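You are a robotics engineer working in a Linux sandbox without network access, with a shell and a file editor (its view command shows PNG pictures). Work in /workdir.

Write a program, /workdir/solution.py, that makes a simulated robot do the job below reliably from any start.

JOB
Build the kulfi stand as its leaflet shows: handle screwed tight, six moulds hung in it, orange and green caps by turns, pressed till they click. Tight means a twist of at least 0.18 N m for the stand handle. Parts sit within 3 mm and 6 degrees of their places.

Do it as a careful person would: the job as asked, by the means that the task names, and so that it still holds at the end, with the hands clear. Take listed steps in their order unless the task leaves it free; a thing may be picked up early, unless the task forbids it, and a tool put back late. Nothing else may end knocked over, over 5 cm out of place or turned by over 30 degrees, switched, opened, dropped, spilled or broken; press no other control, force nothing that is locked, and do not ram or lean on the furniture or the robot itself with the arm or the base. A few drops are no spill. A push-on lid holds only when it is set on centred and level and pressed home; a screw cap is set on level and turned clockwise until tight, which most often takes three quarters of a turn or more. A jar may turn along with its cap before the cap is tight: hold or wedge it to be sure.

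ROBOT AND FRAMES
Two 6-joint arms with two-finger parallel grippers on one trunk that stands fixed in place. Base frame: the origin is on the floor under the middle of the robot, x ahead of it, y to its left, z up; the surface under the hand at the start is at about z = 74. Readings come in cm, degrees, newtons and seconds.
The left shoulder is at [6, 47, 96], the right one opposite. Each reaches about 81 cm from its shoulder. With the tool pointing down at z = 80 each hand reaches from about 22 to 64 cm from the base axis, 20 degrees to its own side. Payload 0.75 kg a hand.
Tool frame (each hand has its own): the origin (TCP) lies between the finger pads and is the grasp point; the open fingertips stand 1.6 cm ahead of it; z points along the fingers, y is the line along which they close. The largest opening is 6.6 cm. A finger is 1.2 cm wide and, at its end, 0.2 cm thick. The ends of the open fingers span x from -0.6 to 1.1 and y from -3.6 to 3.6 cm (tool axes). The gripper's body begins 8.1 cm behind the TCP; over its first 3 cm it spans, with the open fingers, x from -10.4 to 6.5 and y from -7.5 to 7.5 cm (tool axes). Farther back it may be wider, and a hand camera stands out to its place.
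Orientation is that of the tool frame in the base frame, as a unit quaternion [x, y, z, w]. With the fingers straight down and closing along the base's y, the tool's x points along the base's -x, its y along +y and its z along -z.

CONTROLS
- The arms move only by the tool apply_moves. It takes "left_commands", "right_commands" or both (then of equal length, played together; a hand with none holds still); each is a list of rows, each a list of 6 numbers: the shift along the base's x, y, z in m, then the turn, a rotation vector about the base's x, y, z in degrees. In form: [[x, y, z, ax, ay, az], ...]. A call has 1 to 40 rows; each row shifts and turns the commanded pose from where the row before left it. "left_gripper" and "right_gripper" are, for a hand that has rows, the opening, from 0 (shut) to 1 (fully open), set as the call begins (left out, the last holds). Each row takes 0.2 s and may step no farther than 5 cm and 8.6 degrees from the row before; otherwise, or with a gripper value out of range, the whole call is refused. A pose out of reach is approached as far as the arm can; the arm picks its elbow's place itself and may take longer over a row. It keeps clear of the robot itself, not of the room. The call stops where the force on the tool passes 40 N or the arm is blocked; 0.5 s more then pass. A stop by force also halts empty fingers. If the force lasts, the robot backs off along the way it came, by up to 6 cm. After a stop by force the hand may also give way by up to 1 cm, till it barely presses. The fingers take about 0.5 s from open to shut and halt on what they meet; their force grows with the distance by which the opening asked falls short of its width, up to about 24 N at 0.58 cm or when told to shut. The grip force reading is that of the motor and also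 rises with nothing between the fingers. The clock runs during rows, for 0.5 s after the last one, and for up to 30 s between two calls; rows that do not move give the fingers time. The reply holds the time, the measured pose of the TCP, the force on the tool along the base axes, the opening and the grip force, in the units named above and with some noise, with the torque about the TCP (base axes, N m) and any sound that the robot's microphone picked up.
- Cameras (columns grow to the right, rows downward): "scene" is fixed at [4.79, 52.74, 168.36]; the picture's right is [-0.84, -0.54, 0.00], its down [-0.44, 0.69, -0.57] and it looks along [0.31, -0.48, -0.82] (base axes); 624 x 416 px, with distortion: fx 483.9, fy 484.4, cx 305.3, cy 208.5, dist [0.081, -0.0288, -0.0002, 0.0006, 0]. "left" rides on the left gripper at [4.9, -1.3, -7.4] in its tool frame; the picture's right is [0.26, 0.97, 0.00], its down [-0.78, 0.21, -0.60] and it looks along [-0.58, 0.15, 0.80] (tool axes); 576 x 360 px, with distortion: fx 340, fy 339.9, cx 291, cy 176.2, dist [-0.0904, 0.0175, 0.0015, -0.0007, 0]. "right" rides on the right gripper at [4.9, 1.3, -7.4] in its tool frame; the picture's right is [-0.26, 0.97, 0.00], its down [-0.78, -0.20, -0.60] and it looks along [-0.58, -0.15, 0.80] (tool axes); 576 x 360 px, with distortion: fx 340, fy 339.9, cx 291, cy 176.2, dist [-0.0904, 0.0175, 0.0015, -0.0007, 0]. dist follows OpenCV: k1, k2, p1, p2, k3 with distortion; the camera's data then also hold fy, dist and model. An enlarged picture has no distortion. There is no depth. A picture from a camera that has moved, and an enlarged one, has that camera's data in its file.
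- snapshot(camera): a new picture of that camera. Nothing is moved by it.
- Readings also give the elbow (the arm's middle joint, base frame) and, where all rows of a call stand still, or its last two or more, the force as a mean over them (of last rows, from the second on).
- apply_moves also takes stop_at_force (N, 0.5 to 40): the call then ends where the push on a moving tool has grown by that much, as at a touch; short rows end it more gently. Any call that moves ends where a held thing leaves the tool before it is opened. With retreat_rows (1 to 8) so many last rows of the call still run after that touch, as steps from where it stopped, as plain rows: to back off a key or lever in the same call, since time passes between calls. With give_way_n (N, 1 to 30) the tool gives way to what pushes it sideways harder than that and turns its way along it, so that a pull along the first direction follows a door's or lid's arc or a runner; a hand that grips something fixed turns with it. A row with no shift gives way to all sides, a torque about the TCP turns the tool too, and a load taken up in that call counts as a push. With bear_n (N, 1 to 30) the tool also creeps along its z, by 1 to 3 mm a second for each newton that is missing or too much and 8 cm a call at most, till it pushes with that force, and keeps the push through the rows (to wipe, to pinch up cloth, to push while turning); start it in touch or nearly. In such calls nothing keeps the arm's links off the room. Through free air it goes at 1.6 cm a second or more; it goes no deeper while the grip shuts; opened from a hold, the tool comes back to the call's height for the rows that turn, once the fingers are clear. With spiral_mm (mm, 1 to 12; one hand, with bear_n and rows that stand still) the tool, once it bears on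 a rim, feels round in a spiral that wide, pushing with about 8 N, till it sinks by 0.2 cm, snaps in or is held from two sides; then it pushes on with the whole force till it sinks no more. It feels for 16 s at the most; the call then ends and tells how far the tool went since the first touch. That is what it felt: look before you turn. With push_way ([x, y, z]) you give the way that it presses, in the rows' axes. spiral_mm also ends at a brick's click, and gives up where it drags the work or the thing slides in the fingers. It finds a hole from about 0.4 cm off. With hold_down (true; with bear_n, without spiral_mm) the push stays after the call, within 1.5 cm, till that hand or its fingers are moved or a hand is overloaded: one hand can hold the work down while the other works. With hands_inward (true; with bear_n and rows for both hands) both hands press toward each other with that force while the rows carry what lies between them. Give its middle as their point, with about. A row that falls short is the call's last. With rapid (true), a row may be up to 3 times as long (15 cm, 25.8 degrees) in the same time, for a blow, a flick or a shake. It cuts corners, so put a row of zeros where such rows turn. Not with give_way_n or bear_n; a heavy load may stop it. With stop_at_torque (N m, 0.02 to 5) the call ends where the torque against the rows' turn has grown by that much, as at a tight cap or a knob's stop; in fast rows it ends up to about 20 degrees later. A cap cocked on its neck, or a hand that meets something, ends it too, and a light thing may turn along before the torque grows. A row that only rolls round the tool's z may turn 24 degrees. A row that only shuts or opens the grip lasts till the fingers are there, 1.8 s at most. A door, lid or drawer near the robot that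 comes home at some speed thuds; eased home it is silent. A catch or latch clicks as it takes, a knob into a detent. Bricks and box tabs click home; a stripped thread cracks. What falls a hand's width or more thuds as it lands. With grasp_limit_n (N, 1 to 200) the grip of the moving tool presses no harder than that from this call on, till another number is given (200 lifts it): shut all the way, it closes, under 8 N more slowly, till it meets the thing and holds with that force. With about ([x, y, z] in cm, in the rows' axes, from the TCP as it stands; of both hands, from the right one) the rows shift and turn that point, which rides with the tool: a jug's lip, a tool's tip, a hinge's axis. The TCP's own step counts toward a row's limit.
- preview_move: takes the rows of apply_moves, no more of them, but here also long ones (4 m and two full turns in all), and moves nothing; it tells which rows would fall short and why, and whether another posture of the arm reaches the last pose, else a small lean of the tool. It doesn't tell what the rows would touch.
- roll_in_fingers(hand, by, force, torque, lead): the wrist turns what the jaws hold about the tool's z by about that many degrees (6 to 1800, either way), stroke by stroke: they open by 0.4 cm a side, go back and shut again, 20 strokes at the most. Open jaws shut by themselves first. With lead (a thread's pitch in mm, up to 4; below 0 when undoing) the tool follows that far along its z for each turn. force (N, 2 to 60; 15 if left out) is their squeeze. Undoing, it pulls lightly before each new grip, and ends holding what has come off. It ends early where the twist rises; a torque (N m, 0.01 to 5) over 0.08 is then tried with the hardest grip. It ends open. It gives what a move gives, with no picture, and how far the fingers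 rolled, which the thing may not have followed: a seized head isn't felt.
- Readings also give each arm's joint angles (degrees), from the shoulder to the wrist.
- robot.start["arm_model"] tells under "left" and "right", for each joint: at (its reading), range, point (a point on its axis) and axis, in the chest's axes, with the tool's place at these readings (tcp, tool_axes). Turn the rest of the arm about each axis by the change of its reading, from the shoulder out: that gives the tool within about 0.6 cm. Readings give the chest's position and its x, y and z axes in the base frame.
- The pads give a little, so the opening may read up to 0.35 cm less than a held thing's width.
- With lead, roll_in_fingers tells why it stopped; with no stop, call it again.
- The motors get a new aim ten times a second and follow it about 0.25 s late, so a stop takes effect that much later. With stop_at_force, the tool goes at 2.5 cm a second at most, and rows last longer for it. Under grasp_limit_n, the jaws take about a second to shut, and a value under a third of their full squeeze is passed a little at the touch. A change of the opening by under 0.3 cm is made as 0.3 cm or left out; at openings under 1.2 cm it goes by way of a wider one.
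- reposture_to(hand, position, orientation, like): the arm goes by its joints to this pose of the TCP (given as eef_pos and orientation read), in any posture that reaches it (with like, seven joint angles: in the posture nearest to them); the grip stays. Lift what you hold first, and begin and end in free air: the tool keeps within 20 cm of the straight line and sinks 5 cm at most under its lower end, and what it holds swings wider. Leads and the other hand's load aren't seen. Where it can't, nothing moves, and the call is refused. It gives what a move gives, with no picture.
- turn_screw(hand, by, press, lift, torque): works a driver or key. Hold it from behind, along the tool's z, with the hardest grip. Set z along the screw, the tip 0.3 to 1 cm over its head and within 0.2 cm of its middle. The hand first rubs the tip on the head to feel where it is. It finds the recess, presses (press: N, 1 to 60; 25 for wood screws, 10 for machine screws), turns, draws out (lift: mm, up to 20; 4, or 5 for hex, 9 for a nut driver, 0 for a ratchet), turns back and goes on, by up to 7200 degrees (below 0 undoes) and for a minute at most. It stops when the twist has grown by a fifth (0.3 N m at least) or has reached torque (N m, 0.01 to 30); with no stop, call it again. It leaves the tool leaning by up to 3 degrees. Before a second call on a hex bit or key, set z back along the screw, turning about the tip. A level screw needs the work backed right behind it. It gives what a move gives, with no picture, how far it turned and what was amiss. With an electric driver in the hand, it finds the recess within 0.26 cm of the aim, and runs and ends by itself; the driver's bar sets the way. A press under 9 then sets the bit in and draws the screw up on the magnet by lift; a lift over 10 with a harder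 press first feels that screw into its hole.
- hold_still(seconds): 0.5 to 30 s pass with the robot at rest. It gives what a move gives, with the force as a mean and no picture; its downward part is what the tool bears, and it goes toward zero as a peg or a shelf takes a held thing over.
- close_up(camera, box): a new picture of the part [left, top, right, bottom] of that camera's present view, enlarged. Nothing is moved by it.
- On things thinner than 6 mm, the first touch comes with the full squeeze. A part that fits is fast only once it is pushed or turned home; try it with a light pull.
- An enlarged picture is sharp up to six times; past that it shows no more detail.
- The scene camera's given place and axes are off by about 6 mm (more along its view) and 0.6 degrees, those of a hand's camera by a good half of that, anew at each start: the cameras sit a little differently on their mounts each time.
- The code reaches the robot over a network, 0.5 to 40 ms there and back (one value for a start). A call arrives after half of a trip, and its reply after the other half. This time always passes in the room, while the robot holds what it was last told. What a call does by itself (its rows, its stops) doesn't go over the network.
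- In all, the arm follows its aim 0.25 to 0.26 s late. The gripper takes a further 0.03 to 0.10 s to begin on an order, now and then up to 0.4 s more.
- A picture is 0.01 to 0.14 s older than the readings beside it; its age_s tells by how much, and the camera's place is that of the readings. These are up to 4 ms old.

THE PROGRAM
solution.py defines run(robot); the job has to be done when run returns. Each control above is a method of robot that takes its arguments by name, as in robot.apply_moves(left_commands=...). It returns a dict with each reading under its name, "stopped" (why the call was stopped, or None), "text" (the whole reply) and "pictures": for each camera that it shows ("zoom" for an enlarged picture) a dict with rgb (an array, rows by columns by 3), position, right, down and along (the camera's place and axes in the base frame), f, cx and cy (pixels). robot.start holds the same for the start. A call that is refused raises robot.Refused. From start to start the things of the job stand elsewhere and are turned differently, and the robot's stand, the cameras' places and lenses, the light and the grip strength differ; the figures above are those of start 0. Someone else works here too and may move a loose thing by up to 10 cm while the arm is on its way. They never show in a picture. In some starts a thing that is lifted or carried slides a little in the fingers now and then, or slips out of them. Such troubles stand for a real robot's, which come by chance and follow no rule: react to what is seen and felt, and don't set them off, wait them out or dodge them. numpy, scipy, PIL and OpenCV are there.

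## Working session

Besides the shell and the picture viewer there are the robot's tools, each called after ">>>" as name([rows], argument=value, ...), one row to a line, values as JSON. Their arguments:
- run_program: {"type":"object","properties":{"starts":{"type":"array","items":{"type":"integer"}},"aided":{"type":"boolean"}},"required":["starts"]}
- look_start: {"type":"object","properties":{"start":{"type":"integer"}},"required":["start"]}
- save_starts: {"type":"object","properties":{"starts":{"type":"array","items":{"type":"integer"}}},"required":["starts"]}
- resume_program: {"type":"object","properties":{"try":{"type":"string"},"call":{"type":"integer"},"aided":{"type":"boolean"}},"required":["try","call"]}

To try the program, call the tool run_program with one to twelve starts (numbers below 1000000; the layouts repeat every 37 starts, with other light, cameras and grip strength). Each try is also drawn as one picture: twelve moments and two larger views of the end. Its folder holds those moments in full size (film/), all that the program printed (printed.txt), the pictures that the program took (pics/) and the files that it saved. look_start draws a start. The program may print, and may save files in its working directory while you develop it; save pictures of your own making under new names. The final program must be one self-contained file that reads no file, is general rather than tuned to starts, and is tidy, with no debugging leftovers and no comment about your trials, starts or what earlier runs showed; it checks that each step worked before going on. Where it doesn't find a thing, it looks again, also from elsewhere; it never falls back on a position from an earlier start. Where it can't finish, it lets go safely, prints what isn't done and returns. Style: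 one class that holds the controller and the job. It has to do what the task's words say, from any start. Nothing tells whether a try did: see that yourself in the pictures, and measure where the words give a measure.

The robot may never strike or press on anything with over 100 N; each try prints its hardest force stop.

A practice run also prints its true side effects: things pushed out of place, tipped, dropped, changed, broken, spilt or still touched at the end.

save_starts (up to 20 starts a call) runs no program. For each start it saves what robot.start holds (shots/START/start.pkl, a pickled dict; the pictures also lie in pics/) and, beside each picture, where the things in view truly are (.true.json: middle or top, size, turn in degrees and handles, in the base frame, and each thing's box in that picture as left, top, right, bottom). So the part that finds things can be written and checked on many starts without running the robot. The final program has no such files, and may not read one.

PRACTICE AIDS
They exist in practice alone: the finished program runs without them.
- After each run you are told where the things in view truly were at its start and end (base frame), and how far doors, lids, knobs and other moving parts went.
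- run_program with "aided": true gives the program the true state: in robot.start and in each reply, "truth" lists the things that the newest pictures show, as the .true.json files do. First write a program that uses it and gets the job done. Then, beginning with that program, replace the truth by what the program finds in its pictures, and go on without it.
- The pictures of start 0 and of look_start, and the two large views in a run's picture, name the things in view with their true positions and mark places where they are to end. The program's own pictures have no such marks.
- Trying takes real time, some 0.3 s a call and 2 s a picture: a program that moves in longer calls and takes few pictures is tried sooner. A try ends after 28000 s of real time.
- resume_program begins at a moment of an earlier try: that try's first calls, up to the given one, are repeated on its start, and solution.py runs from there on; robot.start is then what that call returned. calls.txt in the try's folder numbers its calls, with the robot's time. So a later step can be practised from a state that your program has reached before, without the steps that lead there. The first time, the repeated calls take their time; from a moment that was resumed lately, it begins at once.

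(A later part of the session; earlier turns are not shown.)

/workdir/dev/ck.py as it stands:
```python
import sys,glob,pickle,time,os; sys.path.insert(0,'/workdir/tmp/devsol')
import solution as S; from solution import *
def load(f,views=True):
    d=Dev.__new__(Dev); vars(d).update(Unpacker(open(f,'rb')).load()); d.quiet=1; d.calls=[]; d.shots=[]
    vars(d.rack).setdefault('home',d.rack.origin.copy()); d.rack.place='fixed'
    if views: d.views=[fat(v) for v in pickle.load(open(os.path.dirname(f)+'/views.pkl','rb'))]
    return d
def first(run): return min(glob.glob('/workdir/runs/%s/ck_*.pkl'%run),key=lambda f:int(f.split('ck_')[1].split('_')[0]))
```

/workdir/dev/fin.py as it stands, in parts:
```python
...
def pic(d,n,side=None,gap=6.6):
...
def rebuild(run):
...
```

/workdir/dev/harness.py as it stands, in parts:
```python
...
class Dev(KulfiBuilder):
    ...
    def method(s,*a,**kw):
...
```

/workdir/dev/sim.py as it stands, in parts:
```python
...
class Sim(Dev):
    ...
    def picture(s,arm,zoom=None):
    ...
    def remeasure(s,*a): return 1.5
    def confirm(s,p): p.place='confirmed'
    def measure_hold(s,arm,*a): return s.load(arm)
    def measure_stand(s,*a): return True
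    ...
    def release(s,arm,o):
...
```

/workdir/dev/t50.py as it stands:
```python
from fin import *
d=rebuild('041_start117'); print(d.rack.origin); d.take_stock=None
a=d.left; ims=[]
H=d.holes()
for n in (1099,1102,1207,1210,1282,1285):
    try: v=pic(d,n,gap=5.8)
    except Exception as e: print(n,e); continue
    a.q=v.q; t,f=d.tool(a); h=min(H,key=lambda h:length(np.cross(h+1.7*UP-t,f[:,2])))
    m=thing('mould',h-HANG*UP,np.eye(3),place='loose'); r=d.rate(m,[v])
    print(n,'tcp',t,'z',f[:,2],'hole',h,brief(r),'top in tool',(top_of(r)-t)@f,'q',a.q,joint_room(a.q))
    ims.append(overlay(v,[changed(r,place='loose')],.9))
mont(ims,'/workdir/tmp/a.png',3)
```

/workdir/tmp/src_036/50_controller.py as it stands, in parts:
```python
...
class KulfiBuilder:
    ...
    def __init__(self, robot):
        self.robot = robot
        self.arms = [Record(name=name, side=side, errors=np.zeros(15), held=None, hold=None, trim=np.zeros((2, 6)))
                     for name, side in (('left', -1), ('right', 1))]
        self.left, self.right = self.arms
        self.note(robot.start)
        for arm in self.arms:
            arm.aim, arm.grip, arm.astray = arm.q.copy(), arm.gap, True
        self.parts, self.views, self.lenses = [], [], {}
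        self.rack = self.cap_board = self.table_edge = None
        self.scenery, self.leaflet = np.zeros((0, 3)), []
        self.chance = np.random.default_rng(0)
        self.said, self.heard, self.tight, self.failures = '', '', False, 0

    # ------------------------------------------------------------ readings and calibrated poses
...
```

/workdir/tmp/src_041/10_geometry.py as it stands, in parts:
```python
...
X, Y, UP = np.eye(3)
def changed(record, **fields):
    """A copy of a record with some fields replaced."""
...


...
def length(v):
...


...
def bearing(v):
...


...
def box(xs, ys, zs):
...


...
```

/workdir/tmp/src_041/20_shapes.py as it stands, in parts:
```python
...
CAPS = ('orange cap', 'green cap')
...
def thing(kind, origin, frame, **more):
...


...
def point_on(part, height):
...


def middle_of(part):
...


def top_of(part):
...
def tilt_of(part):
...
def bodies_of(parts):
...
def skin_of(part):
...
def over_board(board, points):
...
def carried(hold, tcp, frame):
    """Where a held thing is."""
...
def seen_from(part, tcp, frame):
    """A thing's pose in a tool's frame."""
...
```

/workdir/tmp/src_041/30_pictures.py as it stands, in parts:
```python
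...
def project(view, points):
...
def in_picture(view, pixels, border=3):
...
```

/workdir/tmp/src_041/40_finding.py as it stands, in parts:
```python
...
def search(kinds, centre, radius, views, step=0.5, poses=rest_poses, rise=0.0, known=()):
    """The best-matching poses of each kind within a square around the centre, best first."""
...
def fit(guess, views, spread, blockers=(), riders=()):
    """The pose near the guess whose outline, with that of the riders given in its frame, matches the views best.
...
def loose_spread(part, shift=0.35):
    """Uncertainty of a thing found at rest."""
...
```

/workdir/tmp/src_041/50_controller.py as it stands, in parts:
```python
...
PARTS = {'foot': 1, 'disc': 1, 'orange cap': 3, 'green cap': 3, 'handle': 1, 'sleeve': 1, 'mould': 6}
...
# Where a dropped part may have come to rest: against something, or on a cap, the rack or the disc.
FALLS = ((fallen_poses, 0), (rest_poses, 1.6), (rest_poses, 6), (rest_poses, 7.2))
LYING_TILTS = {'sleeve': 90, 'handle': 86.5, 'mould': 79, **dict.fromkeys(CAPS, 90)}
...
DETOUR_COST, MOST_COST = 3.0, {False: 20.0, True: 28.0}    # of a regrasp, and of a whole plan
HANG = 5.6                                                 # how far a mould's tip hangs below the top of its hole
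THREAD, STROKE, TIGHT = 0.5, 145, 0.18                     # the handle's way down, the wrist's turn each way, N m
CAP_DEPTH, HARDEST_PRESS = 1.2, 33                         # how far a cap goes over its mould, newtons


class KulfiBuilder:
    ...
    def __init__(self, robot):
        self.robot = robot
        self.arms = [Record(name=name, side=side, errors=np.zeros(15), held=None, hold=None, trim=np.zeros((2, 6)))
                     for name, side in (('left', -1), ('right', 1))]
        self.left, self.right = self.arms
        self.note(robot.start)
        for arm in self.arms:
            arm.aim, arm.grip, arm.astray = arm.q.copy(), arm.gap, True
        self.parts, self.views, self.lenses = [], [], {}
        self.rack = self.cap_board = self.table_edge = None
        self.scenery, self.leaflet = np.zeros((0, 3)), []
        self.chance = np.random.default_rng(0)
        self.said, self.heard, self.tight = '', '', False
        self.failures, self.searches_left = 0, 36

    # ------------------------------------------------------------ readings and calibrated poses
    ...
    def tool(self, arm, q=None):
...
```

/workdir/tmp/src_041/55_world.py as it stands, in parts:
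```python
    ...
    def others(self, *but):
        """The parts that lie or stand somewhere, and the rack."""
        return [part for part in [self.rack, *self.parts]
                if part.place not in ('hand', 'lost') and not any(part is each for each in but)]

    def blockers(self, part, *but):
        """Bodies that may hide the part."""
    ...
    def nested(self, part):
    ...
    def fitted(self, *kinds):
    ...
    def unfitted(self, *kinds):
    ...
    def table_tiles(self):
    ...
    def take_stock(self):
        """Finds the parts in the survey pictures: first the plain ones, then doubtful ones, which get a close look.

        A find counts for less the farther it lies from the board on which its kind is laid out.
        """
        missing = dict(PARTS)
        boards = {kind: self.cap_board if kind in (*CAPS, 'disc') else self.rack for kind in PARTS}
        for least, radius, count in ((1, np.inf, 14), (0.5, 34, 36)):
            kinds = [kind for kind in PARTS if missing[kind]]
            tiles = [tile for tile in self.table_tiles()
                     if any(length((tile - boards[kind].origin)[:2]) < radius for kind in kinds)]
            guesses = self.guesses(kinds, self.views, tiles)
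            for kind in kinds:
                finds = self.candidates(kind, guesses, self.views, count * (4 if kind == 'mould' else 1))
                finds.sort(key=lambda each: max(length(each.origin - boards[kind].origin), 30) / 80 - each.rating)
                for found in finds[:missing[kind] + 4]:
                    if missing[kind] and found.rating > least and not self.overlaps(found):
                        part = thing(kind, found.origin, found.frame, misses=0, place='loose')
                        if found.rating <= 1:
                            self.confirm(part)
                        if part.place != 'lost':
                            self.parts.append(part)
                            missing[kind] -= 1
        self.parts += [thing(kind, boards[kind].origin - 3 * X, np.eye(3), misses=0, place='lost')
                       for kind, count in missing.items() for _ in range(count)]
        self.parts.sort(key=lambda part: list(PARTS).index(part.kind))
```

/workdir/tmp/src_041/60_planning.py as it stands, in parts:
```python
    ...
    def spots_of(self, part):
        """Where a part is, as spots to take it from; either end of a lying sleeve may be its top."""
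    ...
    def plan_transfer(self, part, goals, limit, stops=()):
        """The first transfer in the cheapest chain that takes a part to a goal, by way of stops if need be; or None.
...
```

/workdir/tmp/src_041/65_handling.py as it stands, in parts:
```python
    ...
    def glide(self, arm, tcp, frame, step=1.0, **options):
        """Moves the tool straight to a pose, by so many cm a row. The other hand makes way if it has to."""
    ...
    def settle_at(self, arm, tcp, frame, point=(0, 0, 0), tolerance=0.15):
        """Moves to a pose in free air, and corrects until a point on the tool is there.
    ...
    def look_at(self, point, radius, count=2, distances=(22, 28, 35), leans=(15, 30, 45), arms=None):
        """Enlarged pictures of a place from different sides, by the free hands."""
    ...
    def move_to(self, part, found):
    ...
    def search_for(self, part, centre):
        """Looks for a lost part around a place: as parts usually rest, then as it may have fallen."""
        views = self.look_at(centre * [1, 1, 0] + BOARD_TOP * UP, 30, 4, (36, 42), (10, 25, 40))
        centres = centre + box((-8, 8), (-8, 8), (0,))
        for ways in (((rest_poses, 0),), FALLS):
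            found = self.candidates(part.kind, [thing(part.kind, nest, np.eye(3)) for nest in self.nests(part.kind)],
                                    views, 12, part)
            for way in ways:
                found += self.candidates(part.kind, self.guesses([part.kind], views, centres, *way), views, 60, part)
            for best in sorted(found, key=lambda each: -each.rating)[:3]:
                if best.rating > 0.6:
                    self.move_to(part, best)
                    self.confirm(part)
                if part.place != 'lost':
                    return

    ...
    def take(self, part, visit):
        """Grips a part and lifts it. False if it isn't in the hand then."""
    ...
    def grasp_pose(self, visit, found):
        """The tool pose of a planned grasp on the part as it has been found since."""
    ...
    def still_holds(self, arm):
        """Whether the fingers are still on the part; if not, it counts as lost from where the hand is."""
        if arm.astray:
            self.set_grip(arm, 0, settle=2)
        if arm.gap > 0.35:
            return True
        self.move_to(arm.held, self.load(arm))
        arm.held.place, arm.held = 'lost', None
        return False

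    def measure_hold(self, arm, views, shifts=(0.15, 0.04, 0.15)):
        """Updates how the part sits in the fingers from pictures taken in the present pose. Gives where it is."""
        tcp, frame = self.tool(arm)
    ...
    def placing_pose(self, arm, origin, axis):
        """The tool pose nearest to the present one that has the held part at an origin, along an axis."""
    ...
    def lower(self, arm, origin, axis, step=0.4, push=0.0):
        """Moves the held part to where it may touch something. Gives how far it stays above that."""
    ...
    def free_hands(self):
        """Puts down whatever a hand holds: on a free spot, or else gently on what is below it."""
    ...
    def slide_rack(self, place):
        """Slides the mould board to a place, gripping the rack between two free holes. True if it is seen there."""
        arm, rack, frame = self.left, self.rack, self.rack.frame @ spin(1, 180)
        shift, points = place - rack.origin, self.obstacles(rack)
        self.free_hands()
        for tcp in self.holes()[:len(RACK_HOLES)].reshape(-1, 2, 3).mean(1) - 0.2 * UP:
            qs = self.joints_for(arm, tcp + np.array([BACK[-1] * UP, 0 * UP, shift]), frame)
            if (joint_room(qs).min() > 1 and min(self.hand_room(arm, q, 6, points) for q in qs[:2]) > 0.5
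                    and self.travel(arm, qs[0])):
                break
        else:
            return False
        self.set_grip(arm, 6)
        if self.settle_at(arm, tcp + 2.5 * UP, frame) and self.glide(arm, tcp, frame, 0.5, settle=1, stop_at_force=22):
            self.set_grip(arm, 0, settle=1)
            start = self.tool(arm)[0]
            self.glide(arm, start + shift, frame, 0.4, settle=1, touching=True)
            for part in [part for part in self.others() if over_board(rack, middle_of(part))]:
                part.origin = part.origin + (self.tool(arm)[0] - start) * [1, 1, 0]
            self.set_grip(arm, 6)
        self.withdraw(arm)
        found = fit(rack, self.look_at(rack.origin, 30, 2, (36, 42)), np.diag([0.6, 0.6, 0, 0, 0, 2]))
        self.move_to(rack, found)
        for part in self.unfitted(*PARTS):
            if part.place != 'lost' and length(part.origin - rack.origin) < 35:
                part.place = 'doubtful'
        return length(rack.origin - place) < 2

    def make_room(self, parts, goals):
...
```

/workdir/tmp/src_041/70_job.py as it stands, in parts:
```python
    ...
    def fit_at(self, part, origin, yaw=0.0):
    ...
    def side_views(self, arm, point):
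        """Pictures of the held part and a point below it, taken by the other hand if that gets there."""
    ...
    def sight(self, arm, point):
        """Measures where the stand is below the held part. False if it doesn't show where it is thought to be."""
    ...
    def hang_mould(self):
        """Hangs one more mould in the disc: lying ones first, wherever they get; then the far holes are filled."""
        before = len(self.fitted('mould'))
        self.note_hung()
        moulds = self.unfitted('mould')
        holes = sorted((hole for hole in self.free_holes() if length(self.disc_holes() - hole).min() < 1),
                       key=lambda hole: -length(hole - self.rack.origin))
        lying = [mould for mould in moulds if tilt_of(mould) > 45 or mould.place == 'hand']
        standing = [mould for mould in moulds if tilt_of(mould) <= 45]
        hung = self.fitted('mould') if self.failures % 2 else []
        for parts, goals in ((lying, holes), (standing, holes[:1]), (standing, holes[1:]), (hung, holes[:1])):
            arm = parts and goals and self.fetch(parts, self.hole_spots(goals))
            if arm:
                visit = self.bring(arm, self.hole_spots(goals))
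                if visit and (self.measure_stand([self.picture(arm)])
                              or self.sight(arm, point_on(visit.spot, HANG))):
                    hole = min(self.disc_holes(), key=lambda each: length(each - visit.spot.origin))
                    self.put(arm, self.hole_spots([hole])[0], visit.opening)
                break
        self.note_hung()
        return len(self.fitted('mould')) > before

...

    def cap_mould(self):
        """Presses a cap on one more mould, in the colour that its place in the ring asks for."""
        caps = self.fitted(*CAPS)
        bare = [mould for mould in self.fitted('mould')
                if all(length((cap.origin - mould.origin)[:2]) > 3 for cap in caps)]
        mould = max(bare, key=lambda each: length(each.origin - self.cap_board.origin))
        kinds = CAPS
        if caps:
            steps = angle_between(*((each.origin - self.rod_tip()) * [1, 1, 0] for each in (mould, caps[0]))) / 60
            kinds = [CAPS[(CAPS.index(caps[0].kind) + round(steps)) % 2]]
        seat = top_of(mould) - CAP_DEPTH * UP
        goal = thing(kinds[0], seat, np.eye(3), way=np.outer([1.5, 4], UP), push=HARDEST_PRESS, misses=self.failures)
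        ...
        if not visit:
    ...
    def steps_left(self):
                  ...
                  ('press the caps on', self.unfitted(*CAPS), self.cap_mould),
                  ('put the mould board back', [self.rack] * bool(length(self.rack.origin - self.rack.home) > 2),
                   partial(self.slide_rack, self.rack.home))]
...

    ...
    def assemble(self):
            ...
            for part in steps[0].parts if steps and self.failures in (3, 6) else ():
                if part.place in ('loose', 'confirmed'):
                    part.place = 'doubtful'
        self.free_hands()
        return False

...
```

```bash
cd /workdir && ./k 041 117 1255 1277; sed -i 's/for n in (1099,1102,1207,1210,1282,1285)/for n in (1270,1273,1277,1285,1293,1298,1308,1321,1335)/' dev/t50.py; cd dev; python3 t50.py | cut -c1-170
```

```text
[1192] 1255_left a3.1 
[1195] 1258_left a4.5 
[1198] 1261_left a5.1 
[1201] 1264_left a1.9 
[1204] 1267_zoom a4.1 
[1207] 1270_zoom a1.9 a0.9 
[1211] 1274_left a1.5 
[1214] 1277_left [44.86 26.58 74.8 ]
1270 tcp [42.52  9.27 87.24] z [ 0.18  0.62 -0.76] hole [41.4  22.54 80.79] mould[41.4  22.54 79.49] t0.0 s0.00 r0.00 top in tool [-1.94 -8.48 10.65] q [  56.79   72.59  
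1273 list index out of range
1277 tcp [64.37 32.01 87.94] z [ 0.12 -0.09 -0.99] hole [57.32 30.71 80.82] mould[56.82 31.2  80.28] t0.4 s0.07 r0.15 top in tool [-5.23  6.    2.46] q [ 13.61  54.01  38
1285 tcp [65.13 31.33 88.8 ] z [ 0.11 -0.06 -0.99] hole [57.32 30.71 80.82] mould[57.2  29.66 79.39] t0.1 s0.13 r0.24 top in tool [-5.04  6.88  4.35] q [ 14.48  62.98  18
1293 tcp [65.15 31.32 88.8 ] z [ 0.11 -0.06 -0.99] hole [57.32 30.71 80.82] mould[57.22 29.67 79.35] t0.1 s0.12 r0.23 top in tool [-5.05  6.87  4.37] q [ 14.49  63.31  18
1298 tcp [41.81 30.4  91.54] z [-0.05  0.   -1.  ] hole [41.32 30.54 80.8 ] mould[39.95 30.9  78.98] t0.7 s0.11 r0.00 top in tool [ 1.57 -0.31  8.35] q [24.57 14.27 99.29
1308 tcp [42.03 30.17 91.47] z [-0.08  0.01 -1.  ] hole [41.32 30.54 80.8 ] mould[41.61 30.04 78.45] t0.4 s0.63 r1.36 top in tool [-0.28 -0.05  8.73] q [24.55 15.8  97.25
1321 tcp [41.23 28.46 90.81] z [ 0.05  0.17 -0.98] hole [41.32 30.54 80.8 ] mould[41.54 30.   78.4 ] t0.3 s0.70 r0.00 top in tool [ 0.12 -0.17  8.26] q [ 32.76  15.48  99
1335 tcp [41.43 29.78 90.69] z [ 0.04  0.17 -0.98] hole [41.32 30.54 80.8 ] mould[41.35 28.77 80.1 ] t1.4 s0.18 r0.00 top in tool [-2.17  0.38  6.  ] q [ 31.    15.22 100
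```

View /workdir/tmp/a.png

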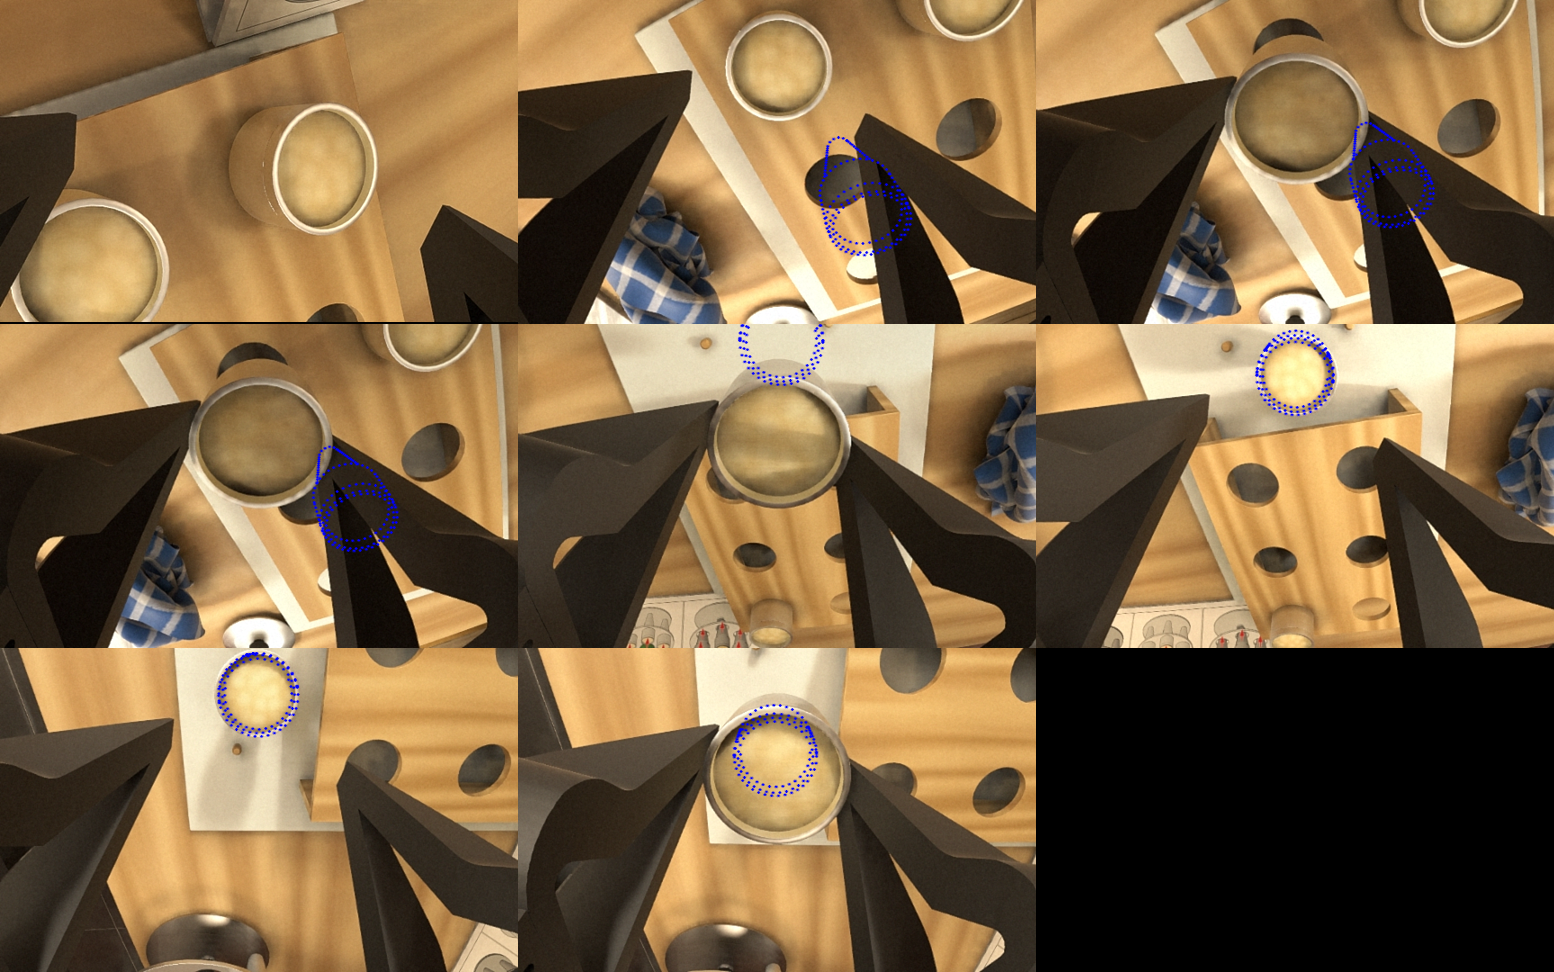

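```bash
cd /workdir; ls runs/041_start117 runs/041_start117/film; cat > dev/t51.py <<'E'
from fin import *
d=rebuild('041_start117'); print(d.rack.origin, bearing(d.rack.frame[:,0]))
ns=sorted({int(os.path.basename(f).split('_')[0]) for f in glob.glob(d.dir+'/pics/*_left.png')})
for n in [n for n in ns if 480<n<1300]:
    v=pic(d,n)
    c=d.rack.origin+[6,0,5]
    if not in_picture(v,project(v,c[None]),30)[0] or length(v.eye-c)<25: continue
    g=search(['rack'],d.rack.origin,12,[v],.8)[:3]
    r=max((fit(x,[v],np.diag([.5,.5,0,0,0,1])) for x in [d.rack]+g),key=lambda p:p.support)
    print(n,r.origin,'%.1f s%.2f n%d'%(bearing(r.frame[:,0]),r.support,r.evidence))
E
cd dev; time python3 t51.py
```

```text
runs/041_start117:
calls.txt
film
film.png
pics
printed.txt
solution.py

runs/041_start117/film:
00_0s.png
01_50s.png
02_128s.png
03_265s.png
04_409s.png
05_633s.png
06_882s.png
07_1116s.png
08_1379s.png
09_1919s.png
10_2370s.png
11_2868s.png
[44.86 26.58 74.8 ] 0.6102578132056651
672 [44.74 26.5  74.8 ] 1.0 s0.67 n156
680 [36.76 26.39 74.8 ] 1.0 s0.74 n107
723 [44.74 26.52 74.8 ] 0.9 s0.75 n259
726 [44.78 26.61 74.8 ] 0.9 s0.78 n179
833 [36.87 26.44 74.8 ] 0.7 s0.78 n56
836 [44.84 26.56 74.8 ] 0.5 s0.57 n133
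839 [44.64 26.53 74.8 ] 1.0 s0.63 n110
843 [36.81 26.49 74.8 ] 0.7 s0.42 n67
885 [44.91 26.71 74.8 ] 0.5 s0.69 n156
888 [44.82 26.57 74.8 ] 0.9 s0.53 n146
891 [45.19 26.75 74.8 ] 0.6 s0.61 n177
894 [44.83 26.63 74.8 ] 0.9 s0.78 n181
1003 [44.83 26.71 74.8 ] 0.5 s0.93 n73
1046 [44.81 26.66 74.8 ] 0.6 s0.93 n51
1049 [44.8  26.64 74.8 ] 0.6 s0.63 n216
1055 [44.71 27.2  74.8 ] -0.2 s0.48 n73
1120 [45.12 26.91 74.8 ] 0.3 s0.94 n34
1138 [36.85 26.36 74.8 ] 1.1 s0.63 n105
1141 [44.88 26.55 74.8 ] 0.7 s0.67 n186
1144 [44.79 26.57 74.8 ] 1.0 s0.66 n158
1147 [45.15 26.66 74.8 ] 0.4 s0.60 n274
1168 [44.83 26.57 74.8 ] 1.0 s0.71 n177
1174 [44.78 26.58 74.8 ] 0.7 s0.69 n195
1177 [44.92 26.58 74.8 ] 0.8 s0.70 n166
1188 [44.99 26.47 74.8 ] 0.7 s0.72 n207
1191 [36.84 26.35 74.8 ] 1.1 s0.67 n85
1194 [44.85 26.55 74.8 ] 0.7 s0.63 n133
1197 [44.74 26.59 74.8 ] 1.0 s0.60 n121
1228 [52.64 28.41 74.8 ] -5.7 s0.67 n189
1231 [44.53 29.27 74.8 ] -5.3 s0.69 n142
1234 [52.81 28.44 74.8 ] -5.8 s0.61 n228
1255 [52.48 28.45 74.8 ] -5.7 s0.72 n216
1258 [52.48 28.5  74.8 ] -5.3 s0.70 n212
1261 [52.46 28.55 74.8 ] -5.7 s0.57 n165
1264 [52.52 28.55 74.8 ] -5.3 s0.71 n229
1274 [52.53 28.48 74.8 ] -5.5 s0.73 n177
real	0m17.396s
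user	0m31.996s
sys	0m0.584s
```

```bash
cd /workdir && sed -n 1148,1164p runs/041_start117/calls.txt | tr '\n' ';'; sed -i 's/for n in (1270,1273,1277,1285,1293,1298,1308,1321,1335)/for n in (1117,1203,1207,1210,1225,1228)/' dev/t50.py; cd dev; python3 t50.py | cut -c1-60
```

```text
1148 1777.3 s snapshot;1149 1777.3 s preview_move;1150 1778.6 s apply_moves;1151 1778.6 s preview_move;1152 1781.2 s apply_moves;1153 1781.2 s preview_move;1154 1782.1 s apply_moves;1155 1783.2 s apply_moves;1156 1783.2 s preview_move;1157 1786.1 s apply_moves;1158 1787.2 s apply_moves;1159 1787.7 s preview_move;1160 1789.6 s apply_moves;1161 1790.4 s reposture_to;1162 1791.5 s apply_moves;1163 1791.5 s snapshot;1164 1792.0 s preview_move;[44.86 26.58 74.8 ]
1117 tcp [ 53.79  56.55 100.15] z [-0.04  0.02 -1.  ] hole [
1203 tcp [39.41  7.01 85.7 ] z [ 0.18  0.61 -0.77] hole [41.
1207 tcp [58.46 31.45 91.35] z [-0.14 -0.05 -0.99] hole [57.
1210 tcp [58.21 31.12 88.19] z [-0.14 -0.04 -0.99] hole [57.
1225 tcp [ 53.6   30.77 102.07] z [-0.12 -0.29 -0.95] hole [
1228 tcp [57.58 49.54 94.71] z [-0.04 -0.91 -0.42] hole [57.
```

View /workdir/tmp/a.png

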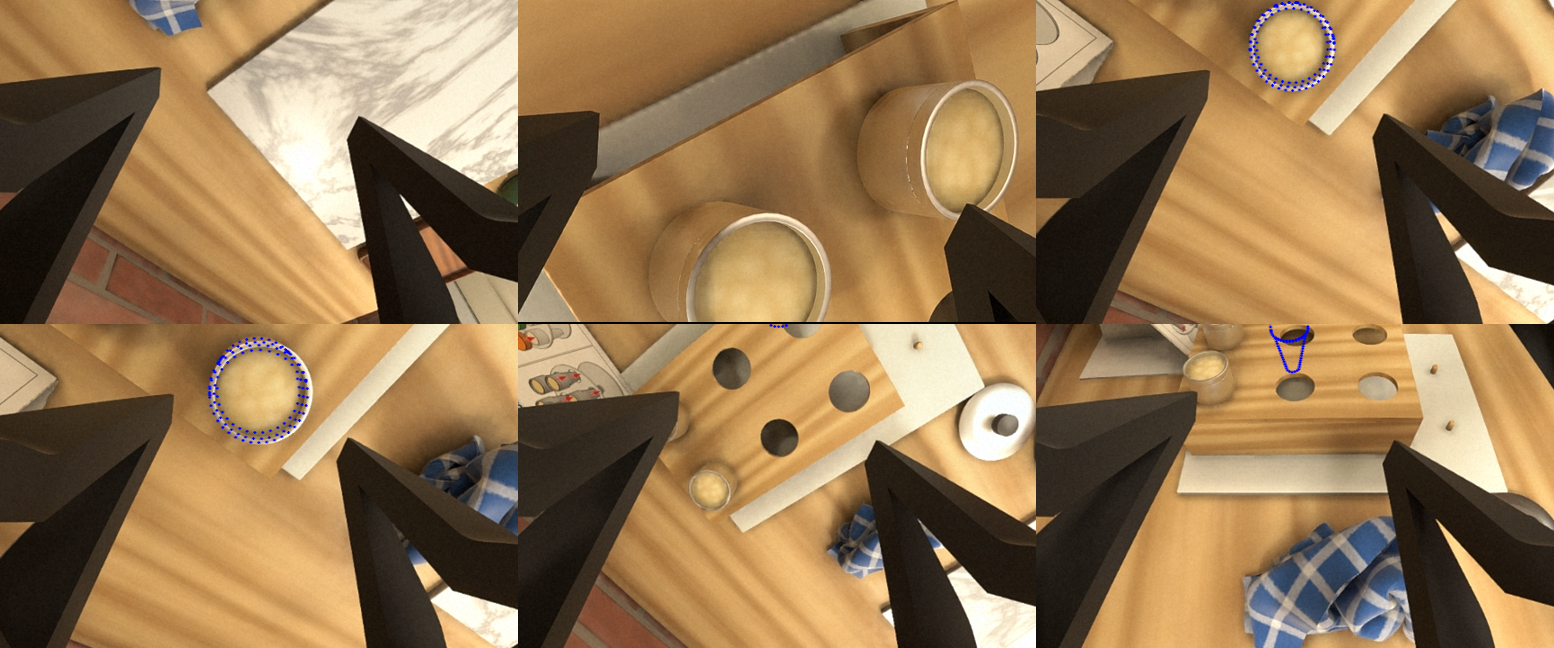

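```bash
cd /workdir && cat runs/041_start117/printed.txt | head; cp solution.py tmp/solution_041.py; cat > solution.py <<'E'
def run(robot):
    s=robot.start
    print(s['stopped']); print([l for l in s['text'].split('\n') if not l.startswith(('right','chest'))])
    r=robot.snapshot(camera='scene')
    for t in r.get('truth',[]):
        if 'mould' in t['name'] or 'board' in t['name'] or 'rack' in t['name'] or 'tray' in t['name']: print(t['name'],t.get('centre'),t.get('tilt'),t.get('yaw'))
    robot.snapshot(camera='left')
E
```

```text
The kulfi stand is built.
```

>>> resume_program(try="041_start117", call=1157, aided=true)

```text
start 117: the program ran to its end; ended at 1786 s after 2 calls; force stops 0; side effects: none; picture: runs/044_start117/film.png
truly, at the start (base frame, cm): kulfi stand foot middle [53.9, -7.5, 79.1], turned -174.0 degrees; black sleeve middle [46.1, 38.3, 77.7], turned 111.0 degrees; holed disc middle [53.0, -30.0, 75.8], turned -90.0 degrees; kulfi mould middle [42.0, 30.0, 79.5], turned 90.0 degrees; kulfi mould middle [50.0, 30.0, 79.5], turned 90.0 degrees; kulfi mould middle [58.0, 30.0, 79.5], turned 90.0 degrees; kulfi mould middle [37.3, 12.1, 78.3], turned 165.0 degrees; kulfi mould middle [53.9, 9.8, 76.0], turned 2.0 degrees; kulfi mould middle [58.0, 22.0, 79.5], turned 90.0 degrees; stand handle middle [31.9, 24.1, 76.1], turned -161.0 degrees; orange cap middle [29.6, -17.8, 75.4], turned 169.0 degrees; green cap middle [32.4, -42.3, 75.6], turned -105.0 degrees; orange cap middle [28.0, -30.7, 75.5], turned 19.0 degrees; green cap middle [39.4, -19.1, 75.6], turned 136.0 degrees; orange cap middle [39.5, -30.0, 75.6], turned 90.0 degrees; green cap middle [39.5, -37.8, 75.6], turned 90.0 degrees
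truly, at the end (base frame, cm): kulfi stand foot middle [33.4, -1.3, 79.1], turned 180.0 degrees; holed disc middle [33.4, -1.3, 82.0], turned -48.0 degrees; kulfi mould middle [31.4, -7.2, 80.1], turned -95.0 degrees; kulfi mould middle [36.3, -5.4, 84.4], turned -118.0 degrees; kulfi mould middle [66.0, 30.6, 79.5], turned 100.0 degrees; kulfi mould middle [27.3, -2.6, 80.1], turned -169.0 degrees; kulfi mould middle [39.4, -0.2, 80.1], turned -35.0 degrees; kulfi mould middle [65.2, 22.6, 79.5], turned 84.0 degrees; stand handle middle [33.4, -1.3, 87.2], turned 49.0 degrees; orange cap middle [29.6, -17.8, 75.4], turned 169.0 degrees; green cap middle [32.4, -42.3, 75.6], turned -105.0 degrees; orange cap middle [28.0, -30.7, 75.5], turned 19.0 degrees; green cap middle [39.4, -19.1, 75.6], turned 136.0 degrees; orange cap middle [39.5, -30.0, 75.6], turned 90.0 degrees; green cap middle [39.5, -37.8, 75.6], turned 90.0 degrees; mould board middle [53.2, 27.8, 77.4], turned -96.0 degrees
stopped in row 10 (left hand): the held thing left the tool; the commanded pose is now the measured one
['time_s: 1786.1', 'left_eef_pos: [58.22, 29.71, 89.2]', 'left_orientation: [-0.225, 0.973, -0.011, -0.05]', 'left_contact_force: [-7.3, 1.5, -0.9]', 'left_ft_torque: [0.0, -0.1, 0.0]', 'left_finger_gap: 0.0', 'left_gripper_force: 25.7', 'left_joint angles: [16.9, 49.2, 0.0, 44.6, 4.0, 90.6, 42.7]', 'left_elbow: [31.5, 39.3, 111.09]', "left joints allow a turn about the tool's z of: [210.0, -130.0]", 'stopped in row 10 (left hand): the held thing left the tool; the commanded pose is now the measured one']
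kulfi mould [31.4, -7.2, 80.1] 0 -95.0
kulfi mould [36.3, -5.4, 84.4] 40 -118.0
kulfi mould [66.0, 30.6, 79.5] 0 100.0
kulfi mould [27.3, -2.6, 80.1] 0 -169.0
kulfi mould [39.4, -0.2, 80.1] 0 -35.0
kulfi mould [65.2, 22.6, 79.5] 0 84.0
mould board [53.2, 27.8, 77.4] 0 -96.0
```

```bash
cd /workdir; cat > solution.py <<'E'
def run(robot):
    def show():
        r=robot.snapshot(camera='scene')
        print([(t['name'][-5:],t.get('centre'),t.get('tilt')) for t in r.get('truth',[]) if 'mould' in t['name'] and t['centre'][0]>42])
    s=robot.start
    print(s['left_eef_pos'],s['left_finger_gap'],s['left_contact_force']); show()
    for n in (2,4,4,4):
        s=robot.apply_moves(left_commands=[[0,0,.0055,0,0,0]]*n)
        print(s['left_eef_pos'],s['left_finger_gap'],s['left_contact_force'],s['stopped'],s.get('heard')); show()
E
```

```text
(no output)
```

>>> resume_program(try="041_start117", call=1155, aided=true)

```text
start 117: the program ran to its end; ended at 1789 s after 9 calls; force stops 0; side effects: none; picture: runs/045_start117/film.png
truly, at the start (base frame, cm): kulfi stand foot middle [53.9, -7.5, 79.1], turned -174.0 degrees; black sleeve middle [46.1, 38.3, 77.7], turned 111.0 degrees; holed disc middle [53.0, -30.0, 75.8], turned -90.0 degrees; kulfi mould middle [42.0, 30.0, 79.5], turned 90.0 degrees; kulfi mould middle [50.0, 30.0, 79.5], turned 90.0 degrees; kulfi mould middle [58.0, 30.0, 79.5], turned 90.0 degrees; kulfi mould middle [37.3, 12.1, 78.3], turned 165.0 degrees; kulfi mould middle [53.9, 9.8, 76.0], turned 2.0 degrees; kulfi mould middle [58.0, 22.0, 79.5], turned 90.0 degrees; stand handle middle [31.9, 24.1, 76.1], turned -161.0 degrees; orange cap middle [29.6, -17.8, 75.4], turned 169.0 degrees; green cap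 middle [32.4, -42.3, 75.6], turned -105.0 degrees; orange cap middle [28.0, -30.7, 75.5], turned 19.0 degrees; green cap middle [39.4, -19.1, 75.6], turned 136.0 degrees; orange cap middle [39.5, -30.0, 75.6], turned 90.0 degrees; green cap middle [39.5, -37.8, 75.6], turned 90.0 degrees
truly, at the end (base frame, cm): kulfi stand foot middle [33.4, -1.3, 79.1], turned 180.0 degrees; holed disc middle [33.4, -1.3, 82.0], turned -48.0 degrees; kulfi mould middle [31.4, -7.2, 80.1], turned -95.0 degrees; kulfi mould middle [36.3, -5.4, 84.4], turned -118.0 degrees; kulfi mould middle [58.4, 29.9, 79.5], turned 59.0 degrees; kulfi mould middle [27.3, -2.6, 80.1], turned -169.0 degrees; kulfi mould middle [39.4, -0.2, 80.1], turned -35.0 degrees; kulfi mould middle [58.3, 21.8, 79.5], turned 89.0 degrees; stand handle middle [33.4, -1.3, 87.2], turned 49.0 degrees; orange cap middle [29.6, -17.8, 75.4], turned 169.0 degrees; green cap middle [32.4, -42.3, 75.6], turned -105.0 degrees; orange cap middle [28.0, -30.7, 75.5], turned 19.0 degrees; green cap middle [39.4, -19.1, 75.6], turned 136.0 degrees; orange cap middle [39.5, -30.0, 75.6], turned 90.0 degrees; green cap middle [39.5, -37.8, 75.6], turned 90.0 degrees; mould board middle [45.8, 25.9, 77.4], turned -91.0 degrees
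[58.16, 29.71, 83.86] 4.1 [-0.1, -0.9, 0.5]
[('mould', [57.9, 29.9, 79.5], 0), ('mould', [58.0, 22.0, 79.5], 0), ('board', [45.5, 26.0, 77.4], 0)]
[58.12, 29.79, 84.47] 4.1 [-3.8, 1.0, -2.1] None None
[('mould', [57.9, 30.0, 80.1], 1), ('mould', [58.0, 22.0, 79.5], 0), ('board', [45.5, 26.0, 77.4], 0)]
[58.21, 29.76, 86.31] 4.1 [-4.0, 0.9, -3.2] None None
[('mould', [57.9, 29.9, 82.0], 1), ('mould', [58.0, 22.0, 79.5], 0), ('board', [45.5, 26.0, 77.4], 0)]
[58.28, 29.74, 88.2] 0.0 [-3.6, 0.3, -0.4] stopped in row 4 (left hand): the held thing left the tool; the commanded pose is now the measured one None
[('mould', [58.4, 29.9, 79.5], 0), ('mould', [58.3, 21.8, 79.5], 0), ('board', [45.8, 25.9, 77.4], 0)]
[58.13, 29.78, 90.21] 0.0 [-8.2, 2.7, -2.5] None None
[('mould', [58.4, 29.9, 79.5], 0), ('mould', [58.3, 21.8, 79.5], 0), ('board', [45.8, 25.9, 77.4], 0)]
```

```bash
cd /workdir; cp tmp/solution_041.py solution.py; cat > tmp/e1.py <<'E'
import sys; sys.path.insert(0,'dev'); from ed import *
C,W,H,J='src/50_controller.py','src/55_world.py','src/65_handling.py','src/70_job.py'
sub(C,"FALLS = ((fallen_poses, 0), (rest_poses, 1.6), (rest_poses, 6), (rest_poses, 7.2))","FALLS = ((fallen_poses, 0), (rest_poses, 1.6), (rest_poses, 6), (rest_poses, 7.2), (fallen_poses, 6.4))")
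sub(C,"""        self.said, self.heard, self.tight = '', '', False
        self.failures, self.searches_left = 0, 36
""","""        self.said, self.heard, self.tight, self.failures = '', '', False, 0
""")
sub(W,"if part.place not in ('hand', 'lost') and not","if part.place not in ('hand', 'lost', 'missing') and not")
sub(H,"""        centres = centre + box((-8, 8), (-8, 8), (0,))
""","""        centres, last = centre + box((-8, 8), (-8, 8), (0,)), changed(part)
""")
sub(H,"""                if part.place != 'lost':
                    return

""","""                if part.place != 'lost':
                    return
        self.move_to(part, last)

""")
method(H,'locate','''
    def move_rack(self, found):
        """Notes a new pose of the mould board. What lay on it has gone along, and all near it needs a new look."""
        rack = self.rack
        for part in self.others(rack, *self.fitted(*PARTS)):
            if over_board(rack, middle_of(part)):
                self.move_to(part, carried(seen_from(part, rack.origin, rack.frame), found.origin, found.frame))
            if length(part.origin - found.origin) < 30:
                part.place = 'doubtful'
        self.move_to(rack, found)

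    def view_rack(self):
        """Looks where the mould board is, which a falling part may knock aside."""
        rack = self.rack
        views = self.look_at(rack.origin + 4 * rack.frame[:, 0], 30, 3, (36, 42))
        guesses = [rack, *(search(['rack'], rack.origin, 12, views, 0.8)[:4] if views else [])]
        found = max((fit(guess, views, np.diag([0.5, 0.5, 0, 0, 0, 1.5])) for guess in guesses),
                    key=lambda each: each.support)
        if found.support > 0.4 and length(skin_of(found) - skin_of(rack)).max() > 0.5:
            self.move_rack(found)

    def locate(self, part):
        """Makes sure of where a part is: looks at it, then around it, then all over the table."""
        if part.place == 'doubtful':
            self.confirm(part)
        last = middle_of(part)
        if part.place == 'lost' and over_board(self.rack, last):
            self.view_rack()
        for centre in [last, last, *sorted(self.table_tiles()[::2], key=lambda tile: length((tile - last)[:2]))]:
            if part.place == 'lost':
                self.search_for(part, centre)
        if part.place == 'lost':
            part.place = 'missing'
        return part.place != 'missing'
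''')
sub(H,'''        """Whether the fingers are still on the part; if not, it counts as lost from where the hand is."""''','''        """Whether the fingers are still on the part; if not, it counts as lost there, and the hand rises from it."""''')
sub(H,"""        arm.held.place, arm.held = 'lost', None
        return False
""","""        arm.held.place, arm.held = 'lost', None
        tcp, frame = self.tool(arm)
        self.glide(arm, tcp + 3 * UP, frame)
        return False
""")
method(H,'put','''
    def enters_hole(self, arm, goal):
        """Lowers the held mould's tip into a hole. If it is felt or seen to catch, the hand goes up again."""
        hover, hold = self.tool(arm), arm.hold
        if (self.settle_at(arm, *self.placing_pose(arm, goal.origin + (HANG + 0.8) * UP, UP), tolerance=0.3)
                and self.lower(arm, goal.origin + (HANG - 1.6) * UP, UP) < 0.9):
            load = self.measure_hold(arm, [self.picture(arm)])
            if length(top_of(arm.hold) - top_of(hold)) < 0.6 and tilt_of(load) < 15:
                arm.hold = hold
                return True
        self.glide(arm, *hover, settle=1)
        return False

    def put(self, arm, goal, opening):
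        """Lowers the held part to a spot below it, lets go, and looks where it has come to rest."""
        part = arm.held
        if self.nested(goal) and not self.enters_hole(arm, goal):
            return False
        self.settle_at(arm, *self.placing_pose(arm, goal.origin + 2 * UP, goal.frame[:, 2]))
        self.lower(arm, goal.origin - 0.15 * UP, goal.frame[:, 2], 0.3)
        if not self.still_holds(arm):
            return False
        if not self.remeasure(part, [self.release(arm, opening)]):
            part.place = 'doubtful'
        return True
''')
sub(H,"""            for part in [part for part in self.others() if over_board(rack, middle_of(part))]:
                part.origin = part.origin + (self.tool(arm)[0] - start) * [1, 1, 0]
""","""            self.move_rack(changed(rack, origin=rack.origin + (self.tool(arm)[0] - start) * [1, 1, 0]))
""")
sub(H,"""        found = fit(rack, self.look_at(rack.origin, 30, 2, (36, 42)), np.diag([0.6, 0.6, 0, 0, 0, 2]))
        self.move_to(rack, found)
        for part in self.unfitted(*PARTS):
            if part.place != 'lost' and length(part.origin - rack.origin) < 35:
                part.place = 'doubtful'
        return length(rack.origin - place) < 2
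""","""        self.view_rack()
        return length(rack.origin - place) < ASTRAY
""")
sub(C,"CAP_DEPTH, HARDEST_PRESS = 1.2, 33                         # how far a cap goes over its mould, newtons\n","CAP_DEPTH, HARDEST_PRESS = 1.2, 33                         # how far a cap goes over its mould, newtons\nASTRAY = 4.0                                               # how far the mould board may end from its place\n")
sub(J,"""                  ('put the mould board back', [self.rack] * bool(length(self.rack.origin - self.rack.home) > 2),""","""                  ('put the mould board back', [self.rack] * bool(length(self.rack.origin - self.rack.home) > ASTRAY),""")
sub(J,"""                if visit and (self.measure_stand([self.picture(arm)])
                              or self.sight(arm, point_on(visit.spot, HANG))):
""","""                if visit and (self.sight(arm, point_on(visit.spot, HANG)) or self.measure_stand([self.picture(arm)])):
""")
sub(J,'''    def cap_mould(self):
''','''    def try_cap(self, cap, mould):
        """Lifts a cap that lies on a mould. If the mould is seen to come along, the cap is fast and is put back."""
        plan = self.plan_transfer(cap, self.spots_of(cap), MOST_COST[True])
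        if not (plan and self.take(cap, plan.take)):
            cap.misses += 1
            return
        arm = plan.take.arm
        views = self.side_views(arm, point_on(mould, HANG))
        load = self.measure_hold(arm, views, 0.25)
        raised = thing('mould', point_on(load, CAP_DEPTH - mould.shape.height), load.frame)
        stays, comes = (fit(each, views, 0.3 * loose_spread(each), self.blockers(mould) + bodies_of([load])).support
                        for each in (mould, raised))
        if arm.sure and comes > stays:
            seat = top_of(mould) - CAP_DEPTH * UP
            self.glide(arm, *self.grasp_pose(plan.take, cap), 0.4, settle=1, touching=True)
            self.release(arm, plan.take.opening)
            self.fit_at(cap, seat)

    def cap_mould(self):
''')
sub(J,"""        mould = max(bare, key=lambda each: length(each.origin - self.cap_board.origin))
""","""        for cap, mould in product(self.unfitted(*CAPS), bare):
            if cap.place != 'hand' and self.locate(cap) and length(middle_of(cap) - top_of(mould)) < 3:
                self.free_hands()
                self.try_cap(cap, mould)
                if cap.place != 'hand':
                    return cap.place == 'fitted'
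        mould = max(bare, key=lambda each: length(each.origin - self.cap_board.origin))
""")
sub(J,"""                if part.place in ('loose', 'confirmed'):
                    part.place = 'doubtful'
        self.free_hands()""","""                part.place = {'loose': 'doubtful', 'confirmed': 'doubtful', 'missing': 'lost'}.get(part.place, part.place)
        self.free_hands()""")
E
python3 tmp/e1.py; grep -n "'lost'" src/*.py | cut -c1-170; cat dev/sim.py; cat dev/x10.py
```

```text
src/55_world.py:15:                if part.place not in ('hand', 'lost', 'missing') and not any(part is each for each in but)]
src/55_world.py:150:                        if part.place != 'lost':
src/55_world.py:153:        self.parts += [thing(kind, boards[kind].origin - 3 * X, np.eye(3), misses=0, place='lost')
src/65_handling.py:119:            part.place = 'lost'
src/65_handling.py:134:                if part.place != 'lost':
src/65_handling.py:163:        if part.place == 'lost' and over_board(self.rack, last):
src/65_handling.py:166:            if part.place == 'lost':
src/65_handling.py:168:        if part.place == 'lost':
src/65_handling.py:251:        arm.held.place, arm.held = 'lost', None
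src/70_job.py:193:            part.place = 'lost'
src/70_job.py:376:                cap.place = 'lost'
src/70_job.py:412:                part.place = {'loose': 'doubtful', 'confirmed': 'doubtful', 'missing': 'lost'}.get(part.place, part.place)
"""kinematic dry run of the whole job from a checkpoint: python3 sim.py SEED START..."""
from ck import *
class Sim(Dev):
    width=0
    def say(s,*a):
        if s.verbose: print('%.0f'%(time.process_time()-s.c0)+' '*s.depth,*[brief(x) for x in a],flush=True)
    def follow(s,arm,path,*a,**kw):
        if time.process_time()-s.c0>250: raise RuntimeError('cpu')
        arm.q=arm.aim=np.array(path[-1]); arm.astray=False; return True
    def reposture(s,*a): return True
    def attempt(s,step): return step()
    def set_grip(s,arm,gap,**kw):
        arm.grip=gap; arm.gap=min(gap,6.6) if gap else s.width; return True
    def grip(s,part,visit):
        s.width=width_of(visit.hold)-.15; ok=super().grip(part,visit)
        s.log.append('%s%s%s'%(part.kind[0],'%.0f'%visit.cost if visit.cost>3 else '','~' if abs(visit.hold.frame[1,2])>.1 else '')+visit.arm.name[0].upper()+'!'*(not ok)); return ok
    def bring(s,arm,goals):
        v=super().bring(arm,goals); s.log[-1]+='?' if not v else '%.0f'%(v.cost-getattr(v.spot,'cost',0)) if v.cost-getattr(v.spot,'cost',0)>3 else ''; return v
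    def picture(s,arm,zoom=None):
        tcp,frame=s.tool(arm); return Record(eye=tcp+frame@lens_place(arm.side),rgb=None)
    def remeasure(s,*a): return 1.5
    def confirm(s,p): p.place='confirmed'
    def measure_hold(s,arm,*a): return s.load(arm)
    def measure_stand(s,*a): return True
    def view_stand(s,*a): return [1]
    def inspect(s): return True
    def release(s,arm,o):
        p=arm.held; r=super().release(arm,o)
        if p.kind!='foot' and not s.nested(p): k=skin_of(p); p.origin=p.origin+(s.ground(k)-k[:,2]).max()*UP
        return r
    def check_seat(s,p):
        s.fit_at(p,s.rod_goal(p.kind).origin,s.chance.random()*60); return True
    def plan_nudge(s,p): s.nv=super().plan_nudge(p); return s.nv
    def nudge(s,p):
        s.width=0; ok=super().nudge(p)
        if ok:
            w=s.nv.spot.way[-1]; s.log.append('N'+s.nv.arm.name[0].upper())
            if tilt_of(p)<45 or abs(unit(w)@p.frame[:,2])>.5: p.origin=p.origin+w
            elif p.kind!='mould': p.origin=p.origin+w/2
            else: a=point_on(p,-4); R=spin(2,7.5*np.sign(np.cross(p.frame[:,2],w)[2])); p.origin,p.frame=a+R@(p.origin-a),R@p.frame
        return ok
    def slide_rack(s,place):
        s.width=4.4; f=S.fit; S.fit=lambda g,*a:g; ok=super().slide_rack(place); S.fit=f; s.log.append('RACK%d'%ok); return ok
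    def screw_handle(s): s.tight=True; return True
    def press_home(s,arm,seat): s.lower(arm,seat,UP); s.heard='snap'; return True
RUN={0:'028',1:'025',2:'028',3:'028',5:'028',27:'025'}
def world(n,seed=0,verbose=False):
    runs=[RUN[n]] if n in RUN else sorted({f.split('/')[3][:3] for f in glob.glob('/workdir/runs/*_start%d/ck_*stand.pkl'%n)})
    d=load(first('%s_start%d'%(runs[-1],n)),False); d.__class__=Sim; d.verbose=verbose; d.quiet=0; d.depth=0; d.log=[]; d.failures=0; d.said=''
    d.chance=np.random.default_rng(seed); d.c0=time.process_time()
    for v in d.lenses.values(): fat(v)
    if len(d.scenery[(d.scenery[:,2]<80)&(d.scenery[:,1]>d.rack.origin[1]+12)])<800:
        V=[fat(v) for v in pickle.load(open(os.path.dirname(first('%s_start%d'%(runs[-1],n)))+'/views.pkl','rb'))]
        space = d.rack.origin + box(np.arange(-25, 35, 0.7), np.arange(12, 36, 0.7), np.arange(-0.4, 5, 0.7))
        d.scenery=np.r_[d.scenery[~over_board(d.rack,d.scenery)],space[in_cloth(space,V)]]
    return d
def play(d,n):
    try: ok=d.assemble()
    except RuntimeError as e: ok=str(e)
    f=d.part_named('foot').origin
    print(n,'OK' if ok is True else 'FAIL',f[:2].round(),[int(length((f-shoulder(k))[:2])) for k in(-1,1)],'%.0fs'%(time.process_time()-d.c0),' '.join(d.log[:40]),flush=True)
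if __name__=='__main__':
    for n in map(int,sys.argv[2:]): play(world(n,int(sys.argv[1]),bool(os.environ.get('V'))),n)
def experiment(d):
    d.__class__=Full; d.last_ck=0; d.restore(); d.failures=2
    for cap in d.unfitted(*CAPS)[:2]:
        ups=d.parking_spots(cap)
        goals=[thing(cap.kind,s.origin+1.6*UP,spin(1,180),way=s.way) for s in ups]
        real=d.parking_spots
        d.parking_spots=lambda part,area=():real(Record(**{**vars(part),'frame':spin(1,180)}),area) if part is cap else real(part,area)
        others=d.others
        d.others=lambda *but:others(*but,cap) if any(getattr(b,'misses',None) is not None and b.origin is cap.origin for b in but) else others(*but)
        v=d.deliver([cap],goals)
        del d.parking_spots,d.others
        if v: d.put(v.arm,v.spot,v.opening)
        d.free_hands(); d.confirm(cap); d.say('flipped',cap,cap.place,d.off(cap))
    d.failures=0; d.steps_left()
```

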